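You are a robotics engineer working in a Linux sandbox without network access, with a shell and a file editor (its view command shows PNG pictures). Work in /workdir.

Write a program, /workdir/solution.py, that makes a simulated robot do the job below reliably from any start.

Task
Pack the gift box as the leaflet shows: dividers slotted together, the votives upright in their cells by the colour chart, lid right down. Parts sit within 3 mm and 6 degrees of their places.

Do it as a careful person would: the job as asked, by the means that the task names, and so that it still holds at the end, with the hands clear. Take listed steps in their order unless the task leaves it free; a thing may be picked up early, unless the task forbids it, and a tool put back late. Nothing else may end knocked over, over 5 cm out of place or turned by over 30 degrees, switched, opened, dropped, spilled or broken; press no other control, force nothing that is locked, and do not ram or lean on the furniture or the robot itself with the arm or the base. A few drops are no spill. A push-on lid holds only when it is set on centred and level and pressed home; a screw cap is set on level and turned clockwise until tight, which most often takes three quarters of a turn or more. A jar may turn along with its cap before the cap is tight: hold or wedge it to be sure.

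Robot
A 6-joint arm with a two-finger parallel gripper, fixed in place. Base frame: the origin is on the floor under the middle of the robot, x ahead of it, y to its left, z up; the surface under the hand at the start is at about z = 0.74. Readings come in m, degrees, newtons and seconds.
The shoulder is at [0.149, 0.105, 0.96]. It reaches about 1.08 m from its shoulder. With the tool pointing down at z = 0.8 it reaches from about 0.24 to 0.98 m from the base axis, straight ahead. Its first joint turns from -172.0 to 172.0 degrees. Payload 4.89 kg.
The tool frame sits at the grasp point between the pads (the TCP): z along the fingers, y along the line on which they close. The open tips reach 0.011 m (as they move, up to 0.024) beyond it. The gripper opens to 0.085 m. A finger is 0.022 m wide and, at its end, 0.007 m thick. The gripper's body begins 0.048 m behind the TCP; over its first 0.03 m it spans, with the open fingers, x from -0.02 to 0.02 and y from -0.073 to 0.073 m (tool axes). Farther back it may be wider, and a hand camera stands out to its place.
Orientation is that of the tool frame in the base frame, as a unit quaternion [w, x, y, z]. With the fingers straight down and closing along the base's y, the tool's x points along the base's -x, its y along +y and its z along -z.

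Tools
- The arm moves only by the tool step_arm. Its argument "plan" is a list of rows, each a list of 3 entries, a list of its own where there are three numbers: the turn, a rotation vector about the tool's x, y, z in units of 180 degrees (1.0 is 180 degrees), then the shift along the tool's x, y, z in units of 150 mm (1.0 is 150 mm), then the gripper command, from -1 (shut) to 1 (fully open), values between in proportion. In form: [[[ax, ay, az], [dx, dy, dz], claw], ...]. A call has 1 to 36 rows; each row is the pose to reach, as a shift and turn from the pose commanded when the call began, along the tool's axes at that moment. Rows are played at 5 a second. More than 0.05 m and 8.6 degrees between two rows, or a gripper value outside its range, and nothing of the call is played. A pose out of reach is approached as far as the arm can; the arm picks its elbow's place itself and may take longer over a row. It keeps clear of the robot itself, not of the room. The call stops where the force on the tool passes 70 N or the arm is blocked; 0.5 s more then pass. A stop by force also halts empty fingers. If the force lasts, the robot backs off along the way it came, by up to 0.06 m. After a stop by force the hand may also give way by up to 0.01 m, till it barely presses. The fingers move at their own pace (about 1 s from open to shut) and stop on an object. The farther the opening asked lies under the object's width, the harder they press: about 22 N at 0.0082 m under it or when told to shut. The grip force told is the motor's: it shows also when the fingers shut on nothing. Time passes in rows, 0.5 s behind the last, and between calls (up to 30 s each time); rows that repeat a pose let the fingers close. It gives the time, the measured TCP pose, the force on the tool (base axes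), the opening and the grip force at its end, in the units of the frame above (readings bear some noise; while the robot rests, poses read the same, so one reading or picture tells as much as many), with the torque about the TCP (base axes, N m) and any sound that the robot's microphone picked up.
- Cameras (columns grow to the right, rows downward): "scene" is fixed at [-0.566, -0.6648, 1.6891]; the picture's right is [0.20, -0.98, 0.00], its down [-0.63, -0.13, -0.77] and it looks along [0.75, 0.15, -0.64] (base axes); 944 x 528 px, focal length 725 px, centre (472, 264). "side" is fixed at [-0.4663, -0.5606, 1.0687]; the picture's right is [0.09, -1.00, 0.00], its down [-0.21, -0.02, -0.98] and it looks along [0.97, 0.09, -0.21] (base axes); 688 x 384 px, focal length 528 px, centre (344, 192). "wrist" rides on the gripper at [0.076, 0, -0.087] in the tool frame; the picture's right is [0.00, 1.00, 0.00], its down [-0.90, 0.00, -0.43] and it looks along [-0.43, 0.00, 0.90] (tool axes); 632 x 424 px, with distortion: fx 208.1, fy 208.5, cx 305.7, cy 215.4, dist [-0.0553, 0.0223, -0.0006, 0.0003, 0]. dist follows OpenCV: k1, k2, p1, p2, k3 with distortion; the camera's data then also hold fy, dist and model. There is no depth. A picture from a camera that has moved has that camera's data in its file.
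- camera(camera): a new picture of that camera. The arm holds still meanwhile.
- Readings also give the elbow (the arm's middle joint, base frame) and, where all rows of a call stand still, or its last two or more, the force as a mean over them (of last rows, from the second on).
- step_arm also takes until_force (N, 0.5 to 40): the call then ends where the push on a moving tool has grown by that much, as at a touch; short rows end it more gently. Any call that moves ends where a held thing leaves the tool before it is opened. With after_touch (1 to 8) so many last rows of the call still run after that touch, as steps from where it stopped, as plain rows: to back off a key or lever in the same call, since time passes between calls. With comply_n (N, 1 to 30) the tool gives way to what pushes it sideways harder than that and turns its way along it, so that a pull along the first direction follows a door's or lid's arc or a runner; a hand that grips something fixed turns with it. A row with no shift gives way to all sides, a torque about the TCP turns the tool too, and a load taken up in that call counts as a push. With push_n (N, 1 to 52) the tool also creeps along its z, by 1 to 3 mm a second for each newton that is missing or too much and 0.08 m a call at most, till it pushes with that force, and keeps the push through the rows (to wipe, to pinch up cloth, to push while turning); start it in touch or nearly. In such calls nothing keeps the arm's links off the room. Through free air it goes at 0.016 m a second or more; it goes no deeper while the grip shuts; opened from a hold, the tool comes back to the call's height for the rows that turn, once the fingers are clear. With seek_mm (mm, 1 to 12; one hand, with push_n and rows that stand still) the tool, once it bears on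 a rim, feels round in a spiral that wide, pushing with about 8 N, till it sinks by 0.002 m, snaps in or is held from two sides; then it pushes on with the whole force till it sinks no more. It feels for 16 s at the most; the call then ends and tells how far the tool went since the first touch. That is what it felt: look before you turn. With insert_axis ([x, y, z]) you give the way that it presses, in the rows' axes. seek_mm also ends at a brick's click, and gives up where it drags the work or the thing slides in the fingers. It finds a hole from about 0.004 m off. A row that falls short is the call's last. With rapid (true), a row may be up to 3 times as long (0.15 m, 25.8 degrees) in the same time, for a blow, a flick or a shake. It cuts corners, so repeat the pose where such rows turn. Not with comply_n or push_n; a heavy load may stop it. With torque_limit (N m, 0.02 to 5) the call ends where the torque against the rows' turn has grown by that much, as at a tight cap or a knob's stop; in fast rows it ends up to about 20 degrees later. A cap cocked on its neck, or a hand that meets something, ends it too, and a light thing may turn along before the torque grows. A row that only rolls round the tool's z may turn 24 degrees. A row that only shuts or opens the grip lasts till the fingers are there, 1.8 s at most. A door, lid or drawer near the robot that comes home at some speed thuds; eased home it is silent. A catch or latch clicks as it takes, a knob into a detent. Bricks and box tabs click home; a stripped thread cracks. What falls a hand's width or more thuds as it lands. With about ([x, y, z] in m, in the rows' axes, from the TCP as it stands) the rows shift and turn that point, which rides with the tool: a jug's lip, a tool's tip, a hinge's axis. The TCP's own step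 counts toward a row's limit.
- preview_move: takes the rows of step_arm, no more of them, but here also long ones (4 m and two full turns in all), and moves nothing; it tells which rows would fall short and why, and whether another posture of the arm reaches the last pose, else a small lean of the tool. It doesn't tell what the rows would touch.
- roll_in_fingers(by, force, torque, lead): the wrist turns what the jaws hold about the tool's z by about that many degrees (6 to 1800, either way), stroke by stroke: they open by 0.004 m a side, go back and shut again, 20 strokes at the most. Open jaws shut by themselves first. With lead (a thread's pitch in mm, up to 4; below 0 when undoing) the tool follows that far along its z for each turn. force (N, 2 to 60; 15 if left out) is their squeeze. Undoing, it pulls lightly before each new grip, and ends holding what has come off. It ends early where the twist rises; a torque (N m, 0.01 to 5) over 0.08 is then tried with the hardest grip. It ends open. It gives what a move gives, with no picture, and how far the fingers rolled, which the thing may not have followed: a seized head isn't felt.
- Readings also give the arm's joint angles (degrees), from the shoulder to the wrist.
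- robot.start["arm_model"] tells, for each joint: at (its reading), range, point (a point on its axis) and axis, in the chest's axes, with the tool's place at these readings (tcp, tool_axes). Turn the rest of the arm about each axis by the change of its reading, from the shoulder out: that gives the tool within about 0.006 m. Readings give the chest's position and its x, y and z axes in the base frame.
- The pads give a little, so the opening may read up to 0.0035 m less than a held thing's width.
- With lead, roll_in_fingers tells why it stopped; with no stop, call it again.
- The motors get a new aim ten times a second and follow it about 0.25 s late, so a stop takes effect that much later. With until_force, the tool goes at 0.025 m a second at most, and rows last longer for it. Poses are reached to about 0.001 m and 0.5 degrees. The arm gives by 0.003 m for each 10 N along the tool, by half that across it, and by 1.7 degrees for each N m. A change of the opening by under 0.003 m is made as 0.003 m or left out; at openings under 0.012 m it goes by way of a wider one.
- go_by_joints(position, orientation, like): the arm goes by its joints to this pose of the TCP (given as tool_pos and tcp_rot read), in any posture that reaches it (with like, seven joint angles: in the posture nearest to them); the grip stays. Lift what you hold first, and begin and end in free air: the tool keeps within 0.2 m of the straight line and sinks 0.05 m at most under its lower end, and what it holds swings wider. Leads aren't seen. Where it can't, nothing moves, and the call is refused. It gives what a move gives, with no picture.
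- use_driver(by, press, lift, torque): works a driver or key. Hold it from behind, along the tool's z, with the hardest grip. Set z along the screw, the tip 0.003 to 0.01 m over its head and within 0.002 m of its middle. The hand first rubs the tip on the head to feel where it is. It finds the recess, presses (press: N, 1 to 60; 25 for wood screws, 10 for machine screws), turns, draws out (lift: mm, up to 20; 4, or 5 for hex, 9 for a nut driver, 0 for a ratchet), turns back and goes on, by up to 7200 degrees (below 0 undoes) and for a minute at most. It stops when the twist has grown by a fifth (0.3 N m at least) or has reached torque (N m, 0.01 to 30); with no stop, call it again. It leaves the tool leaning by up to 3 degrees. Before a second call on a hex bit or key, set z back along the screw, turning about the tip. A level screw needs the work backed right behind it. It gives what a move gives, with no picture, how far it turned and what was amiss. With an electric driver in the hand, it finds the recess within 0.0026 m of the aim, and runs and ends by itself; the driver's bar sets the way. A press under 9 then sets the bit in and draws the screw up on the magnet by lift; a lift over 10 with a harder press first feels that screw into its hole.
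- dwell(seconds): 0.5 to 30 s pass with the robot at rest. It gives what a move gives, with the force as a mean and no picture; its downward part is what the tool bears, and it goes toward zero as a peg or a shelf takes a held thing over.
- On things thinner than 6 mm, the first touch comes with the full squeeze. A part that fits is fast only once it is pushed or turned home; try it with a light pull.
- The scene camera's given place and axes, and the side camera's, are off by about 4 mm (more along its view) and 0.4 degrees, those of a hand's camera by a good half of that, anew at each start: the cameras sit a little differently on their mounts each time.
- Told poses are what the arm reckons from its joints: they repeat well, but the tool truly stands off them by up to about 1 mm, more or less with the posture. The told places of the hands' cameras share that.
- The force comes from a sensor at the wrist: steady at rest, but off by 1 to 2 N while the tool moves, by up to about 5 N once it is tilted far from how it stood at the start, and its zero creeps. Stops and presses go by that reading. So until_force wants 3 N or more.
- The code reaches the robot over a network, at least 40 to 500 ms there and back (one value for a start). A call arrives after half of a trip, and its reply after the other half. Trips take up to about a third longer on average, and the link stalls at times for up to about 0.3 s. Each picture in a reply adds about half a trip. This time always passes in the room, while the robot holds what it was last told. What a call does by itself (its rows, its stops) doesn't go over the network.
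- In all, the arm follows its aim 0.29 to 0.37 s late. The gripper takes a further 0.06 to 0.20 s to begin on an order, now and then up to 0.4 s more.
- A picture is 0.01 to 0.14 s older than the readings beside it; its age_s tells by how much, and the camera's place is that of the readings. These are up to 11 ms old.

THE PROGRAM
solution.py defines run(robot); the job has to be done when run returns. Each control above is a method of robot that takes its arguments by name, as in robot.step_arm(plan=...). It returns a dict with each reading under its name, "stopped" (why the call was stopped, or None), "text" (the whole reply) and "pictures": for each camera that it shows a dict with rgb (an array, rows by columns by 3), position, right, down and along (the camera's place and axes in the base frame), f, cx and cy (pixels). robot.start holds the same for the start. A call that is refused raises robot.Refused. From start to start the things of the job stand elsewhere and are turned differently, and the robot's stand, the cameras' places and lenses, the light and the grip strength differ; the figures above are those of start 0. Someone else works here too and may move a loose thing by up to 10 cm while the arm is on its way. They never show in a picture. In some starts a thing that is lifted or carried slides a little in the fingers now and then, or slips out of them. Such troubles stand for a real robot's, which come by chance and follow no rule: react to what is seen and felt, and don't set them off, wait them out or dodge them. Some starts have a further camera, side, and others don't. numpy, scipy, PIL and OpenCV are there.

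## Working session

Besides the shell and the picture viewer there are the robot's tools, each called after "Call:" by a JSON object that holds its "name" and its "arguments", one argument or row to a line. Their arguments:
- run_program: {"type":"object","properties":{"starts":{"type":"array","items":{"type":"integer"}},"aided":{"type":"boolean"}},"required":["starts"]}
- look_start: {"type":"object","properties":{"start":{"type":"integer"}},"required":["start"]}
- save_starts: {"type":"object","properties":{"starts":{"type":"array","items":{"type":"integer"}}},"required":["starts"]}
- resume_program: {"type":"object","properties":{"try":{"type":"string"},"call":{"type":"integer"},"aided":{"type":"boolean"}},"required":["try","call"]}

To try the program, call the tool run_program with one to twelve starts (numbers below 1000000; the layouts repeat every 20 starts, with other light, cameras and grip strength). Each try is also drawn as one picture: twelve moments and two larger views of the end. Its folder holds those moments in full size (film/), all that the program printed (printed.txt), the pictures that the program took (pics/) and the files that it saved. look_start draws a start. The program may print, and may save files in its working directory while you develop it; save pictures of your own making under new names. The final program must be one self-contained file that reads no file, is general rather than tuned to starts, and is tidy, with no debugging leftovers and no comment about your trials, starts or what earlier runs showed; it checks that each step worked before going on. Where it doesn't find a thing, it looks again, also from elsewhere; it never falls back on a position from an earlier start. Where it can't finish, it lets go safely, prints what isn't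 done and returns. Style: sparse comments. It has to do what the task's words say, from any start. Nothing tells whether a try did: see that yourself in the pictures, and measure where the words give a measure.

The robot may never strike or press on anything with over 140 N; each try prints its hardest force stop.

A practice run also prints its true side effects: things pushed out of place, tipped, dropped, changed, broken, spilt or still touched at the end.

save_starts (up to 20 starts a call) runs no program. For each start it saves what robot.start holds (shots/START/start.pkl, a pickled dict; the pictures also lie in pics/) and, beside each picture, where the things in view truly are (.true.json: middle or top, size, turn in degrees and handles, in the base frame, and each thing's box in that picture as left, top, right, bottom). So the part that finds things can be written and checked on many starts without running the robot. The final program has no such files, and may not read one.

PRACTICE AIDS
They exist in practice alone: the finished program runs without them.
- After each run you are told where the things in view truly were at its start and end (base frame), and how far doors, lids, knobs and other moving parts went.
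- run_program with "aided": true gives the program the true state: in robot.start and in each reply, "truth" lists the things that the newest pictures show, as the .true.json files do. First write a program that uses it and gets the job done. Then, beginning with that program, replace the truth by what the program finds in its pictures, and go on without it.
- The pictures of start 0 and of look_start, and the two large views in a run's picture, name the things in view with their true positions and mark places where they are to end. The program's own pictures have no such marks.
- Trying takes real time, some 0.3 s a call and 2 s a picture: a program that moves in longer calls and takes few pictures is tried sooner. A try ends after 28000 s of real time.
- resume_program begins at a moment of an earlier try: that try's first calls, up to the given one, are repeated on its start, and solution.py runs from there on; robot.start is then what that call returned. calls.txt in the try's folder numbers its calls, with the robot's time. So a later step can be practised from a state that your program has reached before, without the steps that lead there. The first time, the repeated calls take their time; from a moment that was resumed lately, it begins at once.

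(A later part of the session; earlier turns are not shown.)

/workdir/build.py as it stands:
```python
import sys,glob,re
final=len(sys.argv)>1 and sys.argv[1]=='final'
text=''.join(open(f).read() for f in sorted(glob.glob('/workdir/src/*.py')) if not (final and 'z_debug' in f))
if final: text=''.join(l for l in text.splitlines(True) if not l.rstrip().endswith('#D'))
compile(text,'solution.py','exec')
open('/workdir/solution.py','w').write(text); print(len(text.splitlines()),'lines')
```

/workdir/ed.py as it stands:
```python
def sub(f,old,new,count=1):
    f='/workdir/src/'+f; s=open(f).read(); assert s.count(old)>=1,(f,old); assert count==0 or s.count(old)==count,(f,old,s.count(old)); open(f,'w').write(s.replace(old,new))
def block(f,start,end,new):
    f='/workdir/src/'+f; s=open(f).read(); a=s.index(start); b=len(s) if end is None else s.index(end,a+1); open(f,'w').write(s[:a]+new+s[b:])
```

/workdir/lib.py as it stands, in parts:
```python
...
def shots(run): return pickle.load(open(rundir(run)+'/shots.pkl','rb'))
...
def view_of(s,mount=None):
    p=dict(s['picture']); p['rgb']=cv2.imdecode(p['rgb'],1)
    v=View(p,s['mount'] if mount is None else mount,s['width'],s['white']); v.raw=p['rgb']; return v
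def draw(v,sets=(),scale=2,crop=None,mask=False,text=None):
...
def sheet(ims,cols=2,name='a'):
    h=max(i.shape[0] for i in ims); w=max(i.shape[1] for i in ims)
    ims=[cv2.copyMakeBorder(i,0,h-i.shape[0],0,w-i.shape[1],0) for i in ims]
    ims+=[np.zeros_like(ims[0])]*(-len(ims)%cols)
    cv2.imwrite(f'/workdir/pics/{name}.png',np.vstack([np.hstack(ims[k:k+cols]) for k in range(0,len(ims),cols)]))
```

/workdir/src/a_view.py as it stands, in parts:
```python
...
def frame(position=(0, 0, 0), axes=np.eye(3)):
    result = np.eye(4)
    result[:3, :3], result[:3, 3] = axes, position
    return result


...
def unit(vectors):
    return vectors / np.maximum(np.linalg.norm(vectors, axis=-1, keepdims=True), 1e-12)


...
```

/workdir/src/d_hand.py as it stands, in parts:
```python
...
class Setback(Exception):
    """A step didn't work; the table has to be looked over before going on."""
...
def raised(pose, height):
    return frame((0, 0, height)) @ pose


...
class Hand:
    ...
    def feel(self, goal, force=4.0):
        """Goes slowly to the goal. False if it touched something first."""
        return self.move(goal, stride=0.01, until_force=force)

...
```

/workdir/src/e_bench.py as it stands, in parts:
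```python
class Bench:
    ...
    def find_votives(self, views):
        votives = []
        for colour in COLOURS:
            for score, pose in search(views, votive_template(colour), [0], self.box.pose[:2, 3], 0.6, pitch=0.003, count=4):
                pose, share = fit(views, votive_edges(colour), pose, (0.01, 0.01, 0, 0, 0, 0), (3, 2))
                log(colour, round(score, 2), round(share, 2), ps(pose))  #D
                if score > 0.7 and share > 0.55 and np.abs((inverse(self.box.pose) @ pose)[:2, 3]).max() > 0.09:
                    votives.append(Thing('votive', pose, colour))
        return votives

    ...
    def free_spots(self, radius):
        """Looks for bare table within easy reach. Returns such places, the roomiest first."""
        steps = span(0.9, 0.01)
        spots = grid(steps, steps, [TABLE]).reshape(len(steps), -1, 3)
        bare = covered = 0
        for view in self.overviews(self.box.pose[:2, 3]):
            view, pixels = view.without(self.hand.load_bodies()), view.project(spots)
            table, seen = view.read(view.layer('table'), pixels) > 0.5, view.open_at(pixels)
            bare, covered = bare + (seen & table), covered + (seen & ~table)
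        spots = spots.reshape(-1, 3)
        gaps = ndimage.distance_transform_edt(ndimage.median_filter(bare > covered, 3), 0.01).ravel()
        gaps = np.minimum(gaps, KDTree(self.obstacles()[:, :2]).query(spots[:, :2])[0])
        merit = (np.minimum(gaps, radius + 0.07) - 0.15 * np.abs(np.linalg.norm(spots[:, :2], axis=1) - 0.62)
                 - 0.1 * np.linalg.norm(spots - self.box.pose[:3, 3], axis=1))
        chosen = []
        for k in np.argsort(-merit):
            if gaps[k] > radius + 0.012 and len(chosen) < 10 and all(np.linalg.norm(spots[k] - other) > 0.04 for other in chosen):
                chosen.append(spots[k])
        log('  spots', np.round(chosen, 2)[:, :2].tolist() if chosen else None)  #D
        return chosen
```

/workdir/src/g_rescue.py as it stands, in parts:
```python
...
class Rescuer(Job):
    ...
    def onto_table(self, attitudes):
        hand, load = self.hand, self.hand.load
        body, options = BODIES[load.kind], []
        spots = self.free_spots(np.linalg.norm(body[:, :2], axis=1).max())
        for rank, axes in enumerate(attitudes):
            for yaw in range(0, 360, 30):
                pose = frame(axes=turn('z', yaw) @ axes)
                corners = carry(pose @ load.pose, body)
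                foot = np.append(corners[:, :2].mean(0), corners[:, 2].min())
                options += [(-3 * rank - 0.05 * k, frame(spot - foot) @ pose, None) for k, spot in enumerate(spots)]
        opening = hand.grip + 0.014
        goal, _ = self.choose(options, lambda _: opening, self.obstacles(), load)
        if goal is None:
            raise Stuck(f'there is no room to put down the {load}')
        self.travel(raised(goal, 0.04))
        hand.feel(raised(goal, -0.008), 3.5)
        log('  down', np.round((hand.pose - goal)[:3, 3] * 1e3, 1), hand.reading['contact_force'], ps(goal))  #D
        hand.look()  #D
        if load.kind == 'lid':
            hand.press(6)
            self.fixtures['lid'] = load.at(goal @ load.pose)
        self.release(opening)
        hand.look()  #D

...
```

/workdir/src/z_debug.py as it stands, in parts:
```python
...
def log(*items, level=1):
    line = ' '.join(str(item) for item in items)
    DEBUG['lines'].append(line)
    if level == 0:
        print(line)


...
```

Call:
{"name": "run_program", "arguments": {
  "starts": [40,41,42,43],
  "aided": true
}}

```text
start 40: the program ran to its end; ended at 400 s after 234 calls; force stops 0; side effects: none; picture: runs/016_start40/film.png
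truly, at the start (base frame, m): gift box middle [0.46, -0.407, 0.76], turned -144.0 degrees; card divider middle [0.534, -0.214, 0.767], turned -118.0 degrees; card divider middle [0.569, -0.233, 0.767], turned -118.0 degrees; card divider middle [0.604, -0.252, 0.767], turned -118.0 degrees; card divider middle [0.64, -0.271, 0.767], turned -118.0 degrees; votive middle [0.305, -0.37, 0.768], turned -127.0 degrees; votive middle [0.328, -0.479, 0.768], turned 71.0 degrees; votive middle [0.443, -0.618, 0.768], turned 114.0 degrees; votive middle [0.244, -0.547, 0.768], turned 35.0 degrees; votive middle [0.316, -0.596, 0.768], turned 55.0 degrees; votive middle [0.271, -0.66, 0.768], turned -171.0 degrees; votive middle [0.165, -0.565, 0.768], turned 159.0 degrees; votive middle [0.207, -0.697, 0.768], turned 175.0 degrees; votive middle [0.327, -0.752, 0.768], turned 95.0 degrees; gift lid middle [0.841, -0.164, 0.782], turned 123.0 degrees
truly, at the end (base frame, m): gift box middle [0.463, -0.406, 0.76], turned -144.0 degrees; card divider middle [0.476, -0.425, 0.763], turned -144.0 degrees; card divider middle [0.448, -0.387, 0.763], turned 36.0 degrees; card divider middle [0.443, -0.42, 0.763], turned -54.0 degrees; card divider middle [0.482, -0.392, 0.763], turned -54.0 degrees; votive middle [0.266, -0.442, 0.768], turned -124.0 degrees; votive middle [0.365, -0.486, 0.768], turned 79.0 degrees; votive middle [0.443, -0.618, 0.768], turned 114.0 degrees; votive middle [0.244, -0.547, 0.768], turned 35.0 degrees; votive middle [0.316, -0.596, 0.768], turned 55.0 degrees; votive middle [0.271, -0.66, 0.768], turned -171.0 degrees; votive middle [0.165, -0.565, 0.768], turned 159.0 degrees; votive middle [0.207, -0.697, 0.768], turned 175.0 degrees; votive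 middle [0.327, -0.752, 0.768], turned 95.0 degrees; gift lid middle [0.841, -0.164, 0.782], turned 123.0 degrees; leaflet middle [0.719, -0.503, 0.873], turned -137.0 degrees
DROPPED pink votive 0.06 214.6
Setback: the pink votive slipped out of the fingers.
DROPPED pink votive 0.45 241.1
Setback: the pink votive slipped out of the fingers.
DROPPED pink votive 0.76 269.2
Setback: the pink votive slipped out of the fingers.
STRAY pink votive (0.4462,-0.4712,0.7477) yaw -66.95 tilt 1.4  [-0.6 -0.4  0.3] yaw 0.0 tilt 0]
GRIP  3.0 0.058 [0.    0.    0.054] lean 1
Setback: the pink votive is not where it was.
DROPPED pink votive 0.46 382.1
Setback: the pink votive slipped out of the fingers.
Giving up: all is ready again. Not in place: a pink votive, a pink votive, a pink votive, a blue votive, a blue votive, a blue votive, a yellow votive, a yellow votive, a yellow votive, the lid.

start 41: the program ran to its end; ended at 431 s after 272 calls; force stops 0; side effects: none; picture: runs/016_start41/film.png
truly, at the start (base frame, m): gift box middle [0.373, -0.367, 0.76], turned 72.0 degrees; card divider middle [0.516, -0.163, 0.767], turned -153.0 degrees; card divider middle [0.534, -0.198, 0.767], turned -153.0 degrees; card divider middle [0.553, -0.234, 0.767], turned -153.0 degrees; card divider middle [0.571, -0.269, 0.767], turned -153.0 degrees; votive middle [0.199, -0.425, 0.768], turned -139.0 degrees; votive middle [0.435, -0.526, 0.768], turned 1.0 degrees; votive middle [0.397, -0.609, 0.768], turned -118.0 degrees; votive middle [0.138, -0.523, 0.768], turned 17.0 degrees; votive middle [0.247, -0.557, 0.768], turned 148.0 degrees; votive middle [0.199, -0.613, 0.768], turned -98.0 degrees; votive middle [0.068, -0.745, 0.768], turned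 64.0 degrees; votive middle [0.157, -0.703, 0.768], turned 175.0 degrees; votive middle [0.32, -0.764, 0.768], turned -25.0 degrees; gift lid middle [0.702, -0.037, 0.782], turned 86.0 degrees; divider rack middle [0.544, -0.216, 0.751], turned -153.0 degrees
truly, at the end (base frame, m): gift box middle [0.373, -0.37, 0.76], turned 72.0 degrees; card divider middle [0.396, -0.377, 0.763], turned 72.0 degrees; card divider middle [0.351, -0.362, 0.763], turned 72.0 degrees; card divider middle [0.366, -0.393, 0.763], turned 162.0 degrees; card divider middle [0.381, -0.347, 0.763], turned 162.0 degrees; votive middle [0.523, -0.483, 0.768], turned -80.0 degrees; votive middle [0.045, -0.623, 0.768], turned -23.0 degrees; votive middle [0.397, -0.609, 0.768], turned -118.0 degrees; votive middle [0.138, -0.523, 0.768], turned 17.0 degrees; votive middle [0.247, -0.557, 0.768], turned 148.0 degrees; votive middle [0.199, -0.613, 0.768], turned -98.0 degrees; votive middle [0.068, -0.745, 0.768], turned 64.0 degrees; votive middle [0.157, -0.703, 0.768], turned 175.0 degrees; votive middle [0.32, -0.764, 0.768], turned -25.0 degrees; gift lid middle [0.702, -0.037, 0.782], turned 86.0 degrees; divider rack middle [0.544, -0.217, 0.751], turned -153.0 degrees
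DROPPED pink votive 0.13 199.5
Setback: the pink votive slipped out of the fingers.
DROPPED pink votive 0.22 223.7
Setback: the pink votive slipped out of the fingers.
Setback: the pink votive is not where it was.
DROPPED pink votive 0.81 262.6
Setback: the pink votive slipped out of the fingers.
STRAY pink votive (0.3790,-0.4580,0.7587) yaw 161.69 tilt 89.8  [0.7 0.6 0.2] yaw 0.0 tilt 88]
GRIP  2.0 0.058 [ 0.003 -0.01   0.049] lean 41
DROPPED pink votive 0.41 350.4
Setback: the pink votive slipped out of the fingers.
STRAY pink votive (0.2715,-0.4311,0.7590) yaw 126.68 tilt 89.7  [-0.1 -0.1 -0.2] yaw 0.0 tilt 88]
GRIP  2.0 0.058 [ 0.005 -0.009  0.049] lean 41
Giving up: all is ready again. Not in place: a pink votive, a pink votive, a pink votive, a blue votive, a blue votive, a blue votive, a yellow votive, a yellow votive, a yellow votive, the lid.

start 42: the program ran to its end; ended at 626 s after 359 calls; force stops 0; side effects: none; picture: runs/016_start42/film.png
truly, at the start (base frame, m): gift box middle [0.518, -0.307, 0.76], turned -137.0 degrees; card divider middle [0.643, -0.144, 0.767], turned -147.0 degrees; card divider middle [0.665, -0.177, 0.767], turned -147.0 degrees; card divider middle [0.687, -0.211, 0.767], turned -147.0 degrees; card divider middle [0.709, -0.244, 0.767], turned -147.0 degrees; votive middle [0.398, -0.21, 0.768], turned 24.0 degrees; votive middle [0.399, -0.438, 0.768], turned 43.0 degrees; votive middle [0.472, -0.499, 0.768], turned 42.0 degrees; votive middle [0.331, -0.317, 0.768], turned -162.0 degrees; votive middle [0.308, -0.483, 0.768], turned 38.0 degrees; votive middle [0.352, -0.55, 0.768], turned -42.0 degrees; votive middle [0.189, -0.421, 0.768], turned -96.0 degrees; votive middle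 [0.258, -0.588, 0.768], turned -155.0 degrees; votive middle [0.378, -0.621, 0.768], turned 123.0 degrees; gift lid middle [0.856, -0.055, 0.782], turned -86.0 degrees
truly, at the end (base frame, m): 
DROPPED pink votive 0.12 218.6
Setback: the pink votive slipped out of the fingers.
Setback: the pink votive is not where it was.
DROPPED pink votive 0.48 263.5
Setback: the pink votive slipped out of the fingers.
DROPPED pink votive 0.51 293.6
Setback: the pink votive slipped out of the fingers.
STRAY pink votive (0.4900,-0.3957,0.7584) yaw -46.43 tilt 89.1 #55
GRIP  0.0 0.058 [0.004 0.014 0.027] lean 6
STRAY pink votive (0.3705,-0.4253,0.7577) yaw 89.27 tilt 87.7 #71
GRIP  0.0 0.058 [0.    0.014 0.027] lean 4
STRAY pink votive (0.3702,-0.4209,0.7577) yaw 91.18 tilt 87.7 #87
GRIP  0.0 0.058 [0.004 0.014 0.027] lean 3
STRAY pink votive (0.3701,-0.4171,0.7575) yaw -90.09 tilt 87.8 #103
GRIP  1.5 0.047 [ 0.003 -0.01   0.049] lean 38
DROPPED pink votive 0.37 607.5
Setback: the pink votive slipped out of the fingers.
Giving up: all is ready again. Not in place: a pink votive, a pink votive, a pink votive, a blue votive, a blue votive, a blue votive, a yellow votive, a yellow votive, a yellow votive, the lid.

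start 43: the program ran to its end; ended at 376 s after 222 calls; force stops 0; side effects: none; picture: runs/016_start43/film.png
truly, at the start (base frame, m): gift box middle [0.453, -0.311, 0.76], turned -135.0 degrees; card divider middle [0.588, -0.191, 0.767], turned -138.0 degrees; card divider middle [0.614, -0.221, 0.767], turned -138.0 degrees; card divider middle [0.641, -0.251, 0.767], turned -138.0 degrees; card divider middle [0.667, -0.281, 0.767], turned -138.0 degrees; votive middle [0.223, -0.393, 0.768], turned 136.0 degrees; votive middle [0.35, -0.239, 0.768], turned 78.0 degrees; votive middle [0.449, -0.483, 0.768], turned -91.0 degrees; votive middle [0.189, -0.445, 0.768], turned -46.0 degrees; votive middle [0.344, -0.453, 0.768], turned -34.0 degrees; votive middle [0.286, -0.52, 0.768], turned -159.0 degrees; votive middle [0.159, -0.601, 0.768], turned 148.0 degrees; votive middle [0.115, -0.495, 0.768], turned 18.0 degrees; votive middle [0.234, -0.673, 0.768], turned 133.0 degrees; gift lid middle [0.775, -0.011, 0.782], turned 111.0 degrees; divider rack middle [0.627, -0.236, 0.751], turned -138.0 degrees
truly, at the end (base frame, m): gift box middle [0.453, -0.311, 0.76], turned -135.0 degrees; card divider middle [0.47, -0.328, 0.763], turned -135.0 degrees; card divider middle [0.436, -0.294, 0.763], turned 45.0 degrees; card divider middle [0.437, -0.328, 0.763], turned 135.0 degrees; card divider middle [0.47, -0.294, 0.763], turned 135.0 degrees; votive middle [0.223, -0.393, 0.768], turned 136.0 degrees; votive middle [0.6, -0.045, 0.768], turned 14.0 degrees; votive middle [0.444, -0.465, 0.768], turned -130.0 degrees; votive middle [0.189, -0.445, 0.768], turned -46.0 degrees; votive middle [0.344, -0.453, 0.768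], turned -34.0 degrees; votive middle [0.286, -0.52, 0.768], turned -159.0 degrees; votive middle [0.159, -0.601, 0.768], turned 148.0 degrees; votive middle [0.115, -0.495, 0.768], turned 18.0 degrees; votive middle [0.234, -0.673, 0.768], turned 133.0 degrees; gift lid middle [0.775, -0.011, 0.782], turned 111.0 degrees; divider rack middle [0.627, -0.236, 0.751], turned -138.0 degrees
DROPPED pink votive 0.13 213.2
Setback: the pink votive slipped out of the fingers.
DROPPED pink votive 0.13 238.9
Setback: the pink votive slipped out of the fingers.
DROPPED pink votive 0.56 264.9
Setback: the pink votive slipped out of the fingers.
STRAY pink votive (0.3970,-0.3256,0.7721) yaw 54.19 tilt 53.8  [ 0.3 -0.1 -0.6] yaw 0.0 tilt 53]
GRIP  2.4 0.058 [-0.002 -0.009  0.051] lean 14
DROPPED pink votive 0.44 359.0
Setback: the pink votive slipped out of the fingers.
Giving up: all is ready again. Not in place: a pink votive, a pink votive, a pink votive, a blue votive, a blue votive, a blue votive, a yellow votive, a yellow votive, a yellow votive, the lid.
```

```bash
cd /workdir && for s in 40 41 42; do grep -v '^   ' runs/016_start$s/log.txt | grep -B3 'not where' | cut -c1-160; done; grep -v '^   ' runs/016_start42/log.txt | grep -E 'STRAY|option|spots|down|density|ends' | cut -c1-200; grep -h -E '^pink' runs/016_*/log.txt | awk '$2>0.3 && $2<0.85' | cut -c1-60 | head -20
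```

```text
PACK pink votive
  sight pink votive 1.0 [-0.6  0.7  0. ] 0.0 #63 [truth-est [-0.  -1.1  0. ] yaw 0.0 tilt 0]
  sight pink votive 0.0 [0. 0. 0.] 0.0 #64 [truth-est [-39.  -73.1   0. ] yaw 0.0 tilt 0]
SETBACK the pink votive is not where it was 356.9
  refit box 1.0 shift [ 0.2 -0.   0.3] -0.09 #40
PACK pink votive
  sight pink votive 0.0 [0. 0. 0.] 0.0 #41
SETBACK the pink votive is not where it was 239.4
  refit box 1.0 shift [-0.1  0.1  0.1] 1.03 #34
PACK pink votive
  sight pink votive 0.0 [0. 0. 0.] 0.0 #35
SETBACK the pink votive is not where it was 237.1
PACK divider (slots down)
  sight divider (slots down) 1.0 [-0.5  0.   0.1] 0.1 #21 [truth-est [ 0.3 -0.1 -0.3] yaw -0.2 tilt 180]
  sight divider (slots down) 1.0 [-0.   0.2 -0. ] 0.2 #22 [truth-est [ 0.4 -0.3 -0.3] yaw -0.2 tilt 180]
PACK divider (slots down)
  sight divider (slots down) 1.0 [-1.  -0.2  0.1] 0.1 #25 [truth-est [ 0.8 -0.5 -0.4] yaw -0.2 tilt 180]
  sight divider (slots down) 1.0 [ 0.3  0.3 -0. ] 0.0 #26 [truth-est [ 0.5 -0.8 -0.4] yaw -0.2 tilt 180]
  stray density 0.76 0.475 -0.408
  stray density 0.73 0.471 -0.413
  ends [0.91, 0.65]
STRAY pink votive (0.4900,-0.3957,0.7584) yaw -46.43 tilt 89.1 #55
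  option -0.54 (0.4716,-0.4152,0.7727) yaw 43.43 tilt 173.8 -83 0.0166 0.0099
  spots [[0.4, -0.42], [0.61, -0.03], [0.58, -0.06], [0.65, -0.0], [0.54, -0.09], [0.39, -0.46], [0.36, -0.4], [0.12, -0.6], [0.68, 0.02], [0.16, -0.53]]
  option -3.0 (0.3971,-0.4227,0.7737) yaw 180.00 tilt 180.0 59 0.039 0.0136
  down [-0.3 -1.  -0.1] [0.4, -0.4, 0.5] (0.3971,-0.4227,0.7737) yaw 180.00 tilt 180.0
  stray density 0.71 0.397 -0.424
  stray density 0.71 0.396 -0.425
  ends [0.97, 0.73]
STRAY pink votive (0.3705,-0.4253,0.7577) yaw 89.27 tilt 87.7 #71
  option -0.11 (0.3970,-0.4246,0.7728) yaw 179.42 tilt 175.5 58 0.0366 0.0111
  spots [[0.4, -0.42], [0.61, -0.03], [0.64, -0.0], [0.58, -0.06], [0.39, -0.46], [0.36, -0.4], [0.52, -0.11], [0.67, 0.02], [0.12, -0.6], [0.16, -0.53]]
  option -3.0 (0.3971,-0.4227,0.7737) yaw 180.00 tilt 180.0 59 0.0391 0.0137
  down [ 0.1 -0.8  0.1] [0.0, -0.6, 0.0] (0.3971,-0.4227,0.7737) yaw 180.00 tilt 180.0
  stray density 0.69 0.397 -0.424
  stray density 0.71 0.395 -0.419
  ends [0.96, 0.66]
STRAY pink votive (0.3702,-0.4209,0.7577) yaw 91.18 tilt 87.7 #87
  option -0.07 (0.3966,-0.4209,0.7728) yaw -179.50 tilt 177.4 59 0.0397 0.0128
  spots [[0.4, -0.42], [0.61, -0.03], [0.64, -0.0], [0.58, -0.06], [0.39, -0.46], [0.36, -0.4], [0.52, -0.11], [0.67, 0.02], [0.12, -0.6], [0.14, -0.56]]
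  option -3.0 (0.3971,-0.4227,0.7737) yaw 180.00 tilt 180.0 59 0.0392 0.0137
  down [ 0.5 -0.9  0.5] [0.2, -0.5, 0.2] (0.3971,-0.4227,0.7737) yaw 180.00 tilt 180.0
  stray density 0.73 0.398 -0.418
  stray density 0.72 0.395 -0.416
  ends [0.97, 0.72]
STRAY pink votive (0.3701,-0.4171,0.7575) yaw -90.09 tilt 87.8 #103
  option 0.2 (0.4187,-0.4170,0.7701) yaw -178.27 tilt 142.2 57 0.0062 0.0061
  spots [[0.4, -0.42], [0.58, -0.06], [0.39, -0.46], [0.36, -0.4], [0.52, -0.11], [0.12, -0.6], [0.16, -0.53], [0.44, -0.43], [0.13, -0.56], [0.08, -0.61]]
  option -1.25 (0.3924,-0.4199,0.7890) yaw 165.00 tilt 130.0 44 0.0116 0.0114
  down [-0.3  0.4  0.4] [0.0, 1.3, 0.5] (0.3924,-0.4199,0.7890) yaw 165.00 tilt 130.0
pink 0.73 0.45 (0.4463,-0.4740,0.7400) yaw 0.00 tilt 0.0
pink 0.68 0.33 (0.3714,-0.4776,0.7400) yaw 0.00 tilt 0.0
pink 0.77 0.27 (0.4666,-0.4079,0.7400) yaw 0.00 tilt 0.0
pink 0.72 0.24 (0.3969,-0.4270,0.7400) yaw 0.00 tilt 0.0
pink 0.71 0.23 (0.3951,-0.4211,0.7400) yaw 0.00 tilt 0.0
pink 0.72 0.22 (0.3943,-0.4172,0.7400) yaw 0.00 tilt 0.0
pink 0.79 0.53 (0.3897,-0.3180,0.7400) yaw 0.00 tilt 0.0
```

```bash
cd /workdir && python3 - <<'E'
from ed import *
sub('e_bench.py',"share > 0.55 and np.abs","share > 0.6 and np.abs")
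sub('e_bench.py',"np.minimum(gaps, radius + 0.07)","np.minimum(gaps, 0.14)")
sub('g_rescue.py',"""                options += [(-3 * rank - 0.05 * k, frame(spot - foot) @ pose, None) for k, spot in enumerate(spots)]
""","""                top = (pose @ load.pose)[:2, 2]
                options += [(-4 * rank - 0.05 * k - top @ unit(spot[:2]), frame(spot - foot) @ pose, None)
                            for k, spot in enumerate(spots)]
""")
sub('g_rescue.py',"""        hand.feel(raised(goal, -0.008), 3.5)
        log('  down'""","""        if hand.feel(raised(goal, -0.025), 3.5):
            raise Setback(f'the {load} found no support')
        log('  down'""")
E
echo '{"drop": [["lid",1,0.0,0.3],["lid",1,0.2,0.7],["lid",1,0.6,1.0],["lid",1,0.3,1.0]]}' > dev.json; python3 build.py
```

```text
1649 lines
```

Call:
{"name": "run_program", "arguments": {
  "starts": [44,45,46],
  "aided": true
}}

```text
start 44: the program ran to its end; ended at 223 s after 136 calls; force stops 0; side effects: none; picture: runs/017_start44/film.png
truly, at the start (base frame, m): gift box middle [0.434, -0.297, 0.76], turned -125.0 degrees; card divider middle [0.514, -0.117, 0.767], turned -109.0 degrees; card divider middle [0.552, -0.13, 0.767], turned -109.0 degrees; card divider middle [0.589, -0.143, 0.767], turned -109.0 degrees; card divider middle [0.627, -0.157, 0.767], turned -109.0 degrees; votive middle [0.242, -0.399, 0.768], turned 104.0 degrees; votive middle [0.312, -0.42, 0.768], turned 49.0 degrees; votive middle [0.463, -0.462, 0.768], turned 144.0 degrees; votive middle [0.19, -0.479, 0.768], turned -88.0 degrees; votive middle [0.373, -0.516, 0.768], turned 71.0 degrees; votive middle [0.345, -0.588, 0.768], turned 110.0 degrees; votive middle [0.104, -0.514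, 0.768], turned 29.0 degrees; votive middle [0.167, -0.597, 0.768], turned 142.0 degrees; votive middle [0.264, -0.568, 0.768], turned 53.0 degrees; gift lid middle [0.783, -0.022, 0.782], turned -78.0 degrees; leaflet middle [0.735, -0.409, 0.873], turned -133.0 degrees
truly, at the end (base frame, m): gift box middle [0.435, -0.299, 0.76], turned -126.0 degrees; card divider middle [0.454, -0.313, 0.763], turned -126.0 degrees; card divider middle [0.415, -0.285, 0.763], turned -126.0 degrees; card divider middle [0.42, -0.318, 0.763], turned -36.0 degrees; card divider middle [0.612, -0.154, 0.763], turned -110.0 degrees; votive middle [0.242, -0.399, 0.768], turned 104.0 degrees; votive middle [0.312, -0.42, 0.768], turned 49.0 degrees; votive middle [0.463, -0.462, 0.768], turned 144.0 degrees; votive middle [0.19, -0.479, 0.768], turned -88.0 degrees; votive middle [0.373, -0.516, 0.768], turned 71.0 degrees; votive middle [0.345, -0.588, 0.768], turned 110.0 degrees; votive middle [0.104, -0.514, 0.768], turned 29.0 degrees; votive middle [0.167, -0.597, 0.768], turned 142.0 degrees; votive middle [0.264, -0.568, 0.768], turned 53.0 degrees; gift lid middle [0.783, -0.022, 0.782], turned -78.0 degrees; divider rack middle [0.571, -0.137, 0.751], turned -109.0 degrees
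Setback: the divider (slots down) slipped out of the fingers.
STRAY divider (slots down) (0.6270,-0.1600,0.7608) yaw 70.28 tilt 79.4  [-0.1  1.1 -0.5] yaw -0.3 tilt 90]
GRIP light 2.52 0.046 [-0.    -0.017  0.019] lean 2
Giving up: there is no room to stand the divider up. Not in place: a divider (slots down), a pink votive, a pink votive, a pink votive, a blue votive, a blue votive, a blue votive, a yellow votive, a yellow votive, a yellow votive, the lid.

start 45: the program ran to its end; ended at 537 s after 316 calls; force stops 0; side effects: none; picture: runs/017_start45/film.png
truly, at the start (base frame, m): gift box middle [0.461, -0.317, 0.76], turned 30.0 degrees; card divider middle [0.506, -0.051, 0.767], turned -142.0 degrees; card divider middle [0.531, -0.083, 0.767], turned -142.0 degrees; card divider middle [0.556, -0.114, 0.767], turned -142.0 degrees; card divider middle [0.58, -0.146, 0.767], turned -142.0 degrees; votive middle [0.207, -0.359, 0.768], turned 46.0 degrees; votive middle [0.32, -0.456, 0.768], turned 55.0 degrees; votive middle [0.421, -0.492, 0.768], turned -92.0 degrees; votive middle [0.154, -0.433, 0.768], turned 54.0 degrees; votive middle [0.271, -0.341, 0.768], turned 42.0 degrees; votive middle [0.386, -0.558, 0.768], turned 76.0 degrees; votive middle [0.081, -0.567, 0.768], turned -12.0 degrees; votive middle [0.182, -0.551, 0.768], turned 172.0 degrees; votive middle [0.258, -0.655, 0.768], turned -86.0 degrees; gift lid middle [0.815, -0.091, 0.782], turned -140.0 degrees; divider rack middle [0.543, -0.098, 0.751], turned -142.0 degrees
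truly, at the end (base frame, m): gift box middle [0.461, -0.317, 0.76], turned 29.0 degrees; card divider middle [0.473, -0.338, 0.763], turned -151.0 degrees; card divider middle [0.45, -0.297, 0.763], turned -151.0 degrees; card divider middle [0.441, -0.329, 0.763], turned 119.0 degrees; card divider middle [0.483, -0.306, 0.763], turned 119.0 degrees; votive middle [0.48, -0.253, 0.776], turned 63.0 degrees; votive middle [0.462, -0.318, 0.776], turned 101.0 degrees; votive middle [0.444, -0.383, 0.776], turned -47.0 degrees; votive middle [0.439, -0.276, 0.776], turned 114.0 degrees; votive middle [0.527, -0.336, 0.776], turned 87.0 degrees; votive middle [0.421, -0.34, 0.776], turned 128.0 degrees; votive middle [0.398, -0.3, 0.776], turned 63.0 degrees; votive middle [0.486, -0.359, 0.776], turned -114.0 degrees; votive middle [0.504, -0.294, 0.776], turned -26.0 degrees; gift lid middle [0.258, -0.496, 0.782], turned -167.0 degrees; colour chart middle [0.35, -0.711, 0.809], turned -124.0 degrees
DROPPED lid 0.18 410.2
Setback: the lid slipped out of the fingers.
DROPPED lid 0.38 439.4
Setback: the lid slipped out of the fingers.
DROPPED lid 0.83 466.8
Setback: the lid slipped out of the fingers.
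STRAY lid (0.6655,-0.2141,0.7520) yaw 30.60 tilt 8.0  [-0.5  0.1 -0.6] yaw 0.4 tilt 8]
GRIP  0.0 0.05 [0.   0.   0.09] lean 8
Giving up: there is no room to put down the lid. Not in place: the lid.

start 46: the program ran to its end; ended at 787 s after 418 calls; force stops 0; side effects: none; picture: runs/017_start46/film.png
truly, at the start (base frame, m): gift box middle [0.504, -0.424, 0.76], turned 64.0 degrees; card divider middle [0.65, -0.224, 0.767], turned -152.0 degrees; card divider middle [0.669, -0.26, 0.767], turned -152.0 degrees; card divider middle [0.688, -0.295, 0.767], turned -152.0 degrees; card divider middle [0.707, -0.33, 0.767], turned -152.0 degrees; votive middle [0.314, -0.46, 0.768], turned -20.0 degrees; votive middle [0.441, -0.568, 0.768], turned 55.0 degrees; votive middle [0.484, -0.62, 0.768], turned -48.0 degrees; votive middle [0.236, -0.505, 0.768], turned 142.0 degrees; votive middle [0.375, -0.524, 0.768], turned 75.0 degrees; votive middle [0.427, -0.739, 0.768], turned -103.0 degrees; votive middle [0.233, -0.599, 0.768], turned 148.0 degrees; votive middle [0.242, -0.731, 0.768], turned 166.0 degrees; votive middle [0.353, -0.692, 0.768], turned 90.0 degrees; gift lid middle [0.858, -0.113, 0.782], turned -99.0 degrees; divider rack middle [0.678, -0.277, 0.751], turned -152.0 degrees
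truly, at the end (base frame, m): gift box middle [0.508, -0.424, 0.76], turned 64.0 degrees; card divider middle [0.498, -0.445, 0.763], turned 154.0 degrees; card divider middle [0.519, -0.402, 0.763], turned 154.0 degrees; votive middle [0.509, -0.423, 0.776], turned -20.0 degrees; votive middle [0.532, -0.488, 0.776], turned 56.0 degrees; votive middle [0.487, -0.361, 0.776], turned -39.0 degrees; votive middle [0.488, -0.468, 0.776], turned 142.0 degrees; votive middle [0.572, -0.401, 0.776], turned 75.0 degrees; votive middle [0.466, -0.404, 0.776], turned -103.0 degrees; votive middle [0.529, -0.381, 0.776], turned 162.0 degrees; votive middle [0.446, -0.448, 0.776], turned -179.0 degrees; votive middle [0.552, -0.445, 0.776], turned 90.0 degrees; gift lid middle [0.508, -0.424, 0.79], turned -115.0 degrees; leaflet middle [0.727, -0.595, 0.873], turned -131.0 degrees; divider rack middle [0.678, -0.277, 0.751], turned -152.0 degrees
DROPPED lid 0.27 460.8
Setback: the lid slipped out of the fingers.
STRAY lid (0.7748,-0.2113,0.7549) yaw 165.18 tilt 7.4  [-0.6 -0.3 -0.6] yaw 0.8 tilt 7]
GRIP  0.0 0.05 [0.   0.   0.09] lean 7
DROPPED lid 0.42 569.7
Setback: the lid slipped out of the fingers.
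DROPPED lid 0.78 603.6
Setback: the lid slipped out of the fingers.
STRAY lid (0.5248,-0.4927,0.7761) yaw -30.10 tilt 19.5  [-0.5  0.4 -0.7] yaw 0.1 tilt 19]
GRIP  0.0 0.05 [0.   0.   0.09] lean 20
DROPPED lid 0.4 732.5
Setback: the lid slipped out of the fingers.
The box is packed and its lid is down.
```

```bash
cd /workdir && grep -B8 'slipped' runs/017_start44/log.txt | cut -c1-200; sed -n '/STRAY/,$p' runs/017_start44/log.txt | cut -c1-220; echo; sed -n '/STRAY/,$p' runs/017_start45/log.txt | grep -E 'spots|option|preview' | cut -c1-250; python3 - <<'E'
from lib import *
S=shots('17.44'); n=len(S)
sheet([draw(view_of(S[i]),scale=1.2,text=i) for i in range(n-4,n)],2)
E
```

```text
   play 4 {} 157.9 (0.6272,-0.1571,0.8167) yaw 70.30 tilt 179.7 miss [-0.1 -0.4  0.1] 0.33 [1.4, 0.5, -0.7] 0.0281 
   play 6 {'until_force': 4.0} 160.2 (0.6272,-0.1572,0.7861) yaw 70.30 tilt 179.7 miss [-0.1 -0.5 -0.5] 0.33 [1.0, 0.2, -0.5] 0.0281 
   shot 26
  sight divider (slots down) 1.0 [-0.1  0.   0. ] 0.6 #26 [truth-est [-0.3 -0.3 -0.6] yaw 0.6 tilt 180]
   play 2 {} 162.2 (0.6272,-0.1572,0.7862) yaw 70.30 tilt 179.7 miss [-0.  -0.3 -0.2] 0.19 [0.9, 0.0, -0.4] 0.0024 
  grip 0.0024 26.6
   play 5 {} 163.9 (0.6265,-0.1568,0.8109) yaw 70.30 tilt 179.7 miss [-0.7  0.2 -0.4] 0.12 [0.4, -0.7, -0.6] 0.0024 
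   play 15 {} 165.7 (0.5759,-0.1878,0.8533) yaw 90.16 tilt 179.8 miss [136.6  85.5  26.9] 53.89 [1.4, -0.9, 0.0] 0.0 stopped in row 6: the held thing left the tool; the commanded pose is 
SETBACK the divider (slots down) slipped out of the fingers 165.7
STRAY divider (slots down) (0.6270,-0.1600,0.7608) yaw 70.28 tilt 79.4  [-0.1  1.1 -0.5] yaw -0.3 tilt 90]
  option 2.09 (0.6124,-0.1551,0.7813) yaw 70.28 tilt 178.4 -84 0.0107 0.0194
   preview every row is in reach
GRIP light 2.52 0.046 [-0.    -0.017  0.019] lean 2
   play 12 {} 200.6 (0.6146,-0.1447,0.8640) yaw 150.42 tilt 170.6 miss [-0.2  0.3 -0.1] 0.34 [0.5, -0.1, -0.3] 0.0464 
   play 12 {} 203.7 (0.6113,-0.1545,0.8311) yaw 70.22 tilt 178.4 miss [ 0.1  0.2 -0.2] 0.07 [1.1, 0.4, 0.0] 0.0464 
   shot 36
   play 4 {} 205.5 (0.6114,-0.1547,0.8061) yaw 70.31 tilt 178.4 miss [-0.4  0.2 -0.2] 0.05 [0.6, 0.4, 0.6] 0.0464 
   play 6 {'until_force': 3.5} 207.6 (0.6125,-0.1551,0.7814) yaw 70.31 tilt 178.4 miss [ 0.1 -0.   0.1] 0.05 [0.3, 0.0, -0.1] 0.0464 
   shot 37
   play 2 {} 209.4 (0.6125,-0.1551,0.7814) yaw 70.31 tilt 178.4 miss [ 0.1 -0.   0.1] 0.03 [0.2, -0.3, 0.1] 0.03 
  grip 0.03 4.2
   play 7 {} 211.6 (0.6116,-0.1549,0.8315) yaw 70.31 tilt 178.4 miss [ 0.3 -0.2  0.2] 0.02 [1.0, 0.0, -0.9] 0.03 
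   shot 38
   play 4 {} 213.3 (0.6113,-0.1546,0.8436) yaw 70.22 tilt 178.3 miss [0.1 0.1 0.1] 0.19 [1.1, 0.2, -0.5] 0.03 
   shot 39
  held 0.68 [ 0.5 -0.4 -0. ] [2.93 0.61 0.  ] #39 [truth-est [-0.6  0.5 -0.9] yaw 0.3 tilt 91]
   play 12 {'until_force': 4.0} 217.2 (0.6106,-0.1547,0.7793) yaw 70.31 tilt 178.3 miss [-0.6 -0.  20.8] 0.09 [0.8, -0.2, -0.4] 0.0295 stopped in row 9: the force on the tool changed by as much as was aske
   play 2 {} 218.8 (0.6106,-0.1548,0.7797) yaw 70.31 tilt 178.3 miss [ 0.  -0.1  0.4] 0.0 [1.0, 0.2, -0.4] 0.0444 
   play 4 {} 220.3 (0.6102,-0.1549,0.8302) yaw 70.31 tilt 178.3 miss [ 0.8 -0.5  0.5] 0.0 [1.1, 0.2, -1.4] 0.0444 
   play 7 {} 222.5 (0.6101,-0.1549,0.9905) yaw 70.31 tilt 178.3 miss [ 0.3 -0.3  0.5] 0.0 [0.6, -0.1, -1.2] 0.0444 

  option -0.2 (0.6719,-0.2247,0.8407) yaw 135.73 tilt 172.0 -14 0.1 0.078
   preview every row is in reach
  spots None
```

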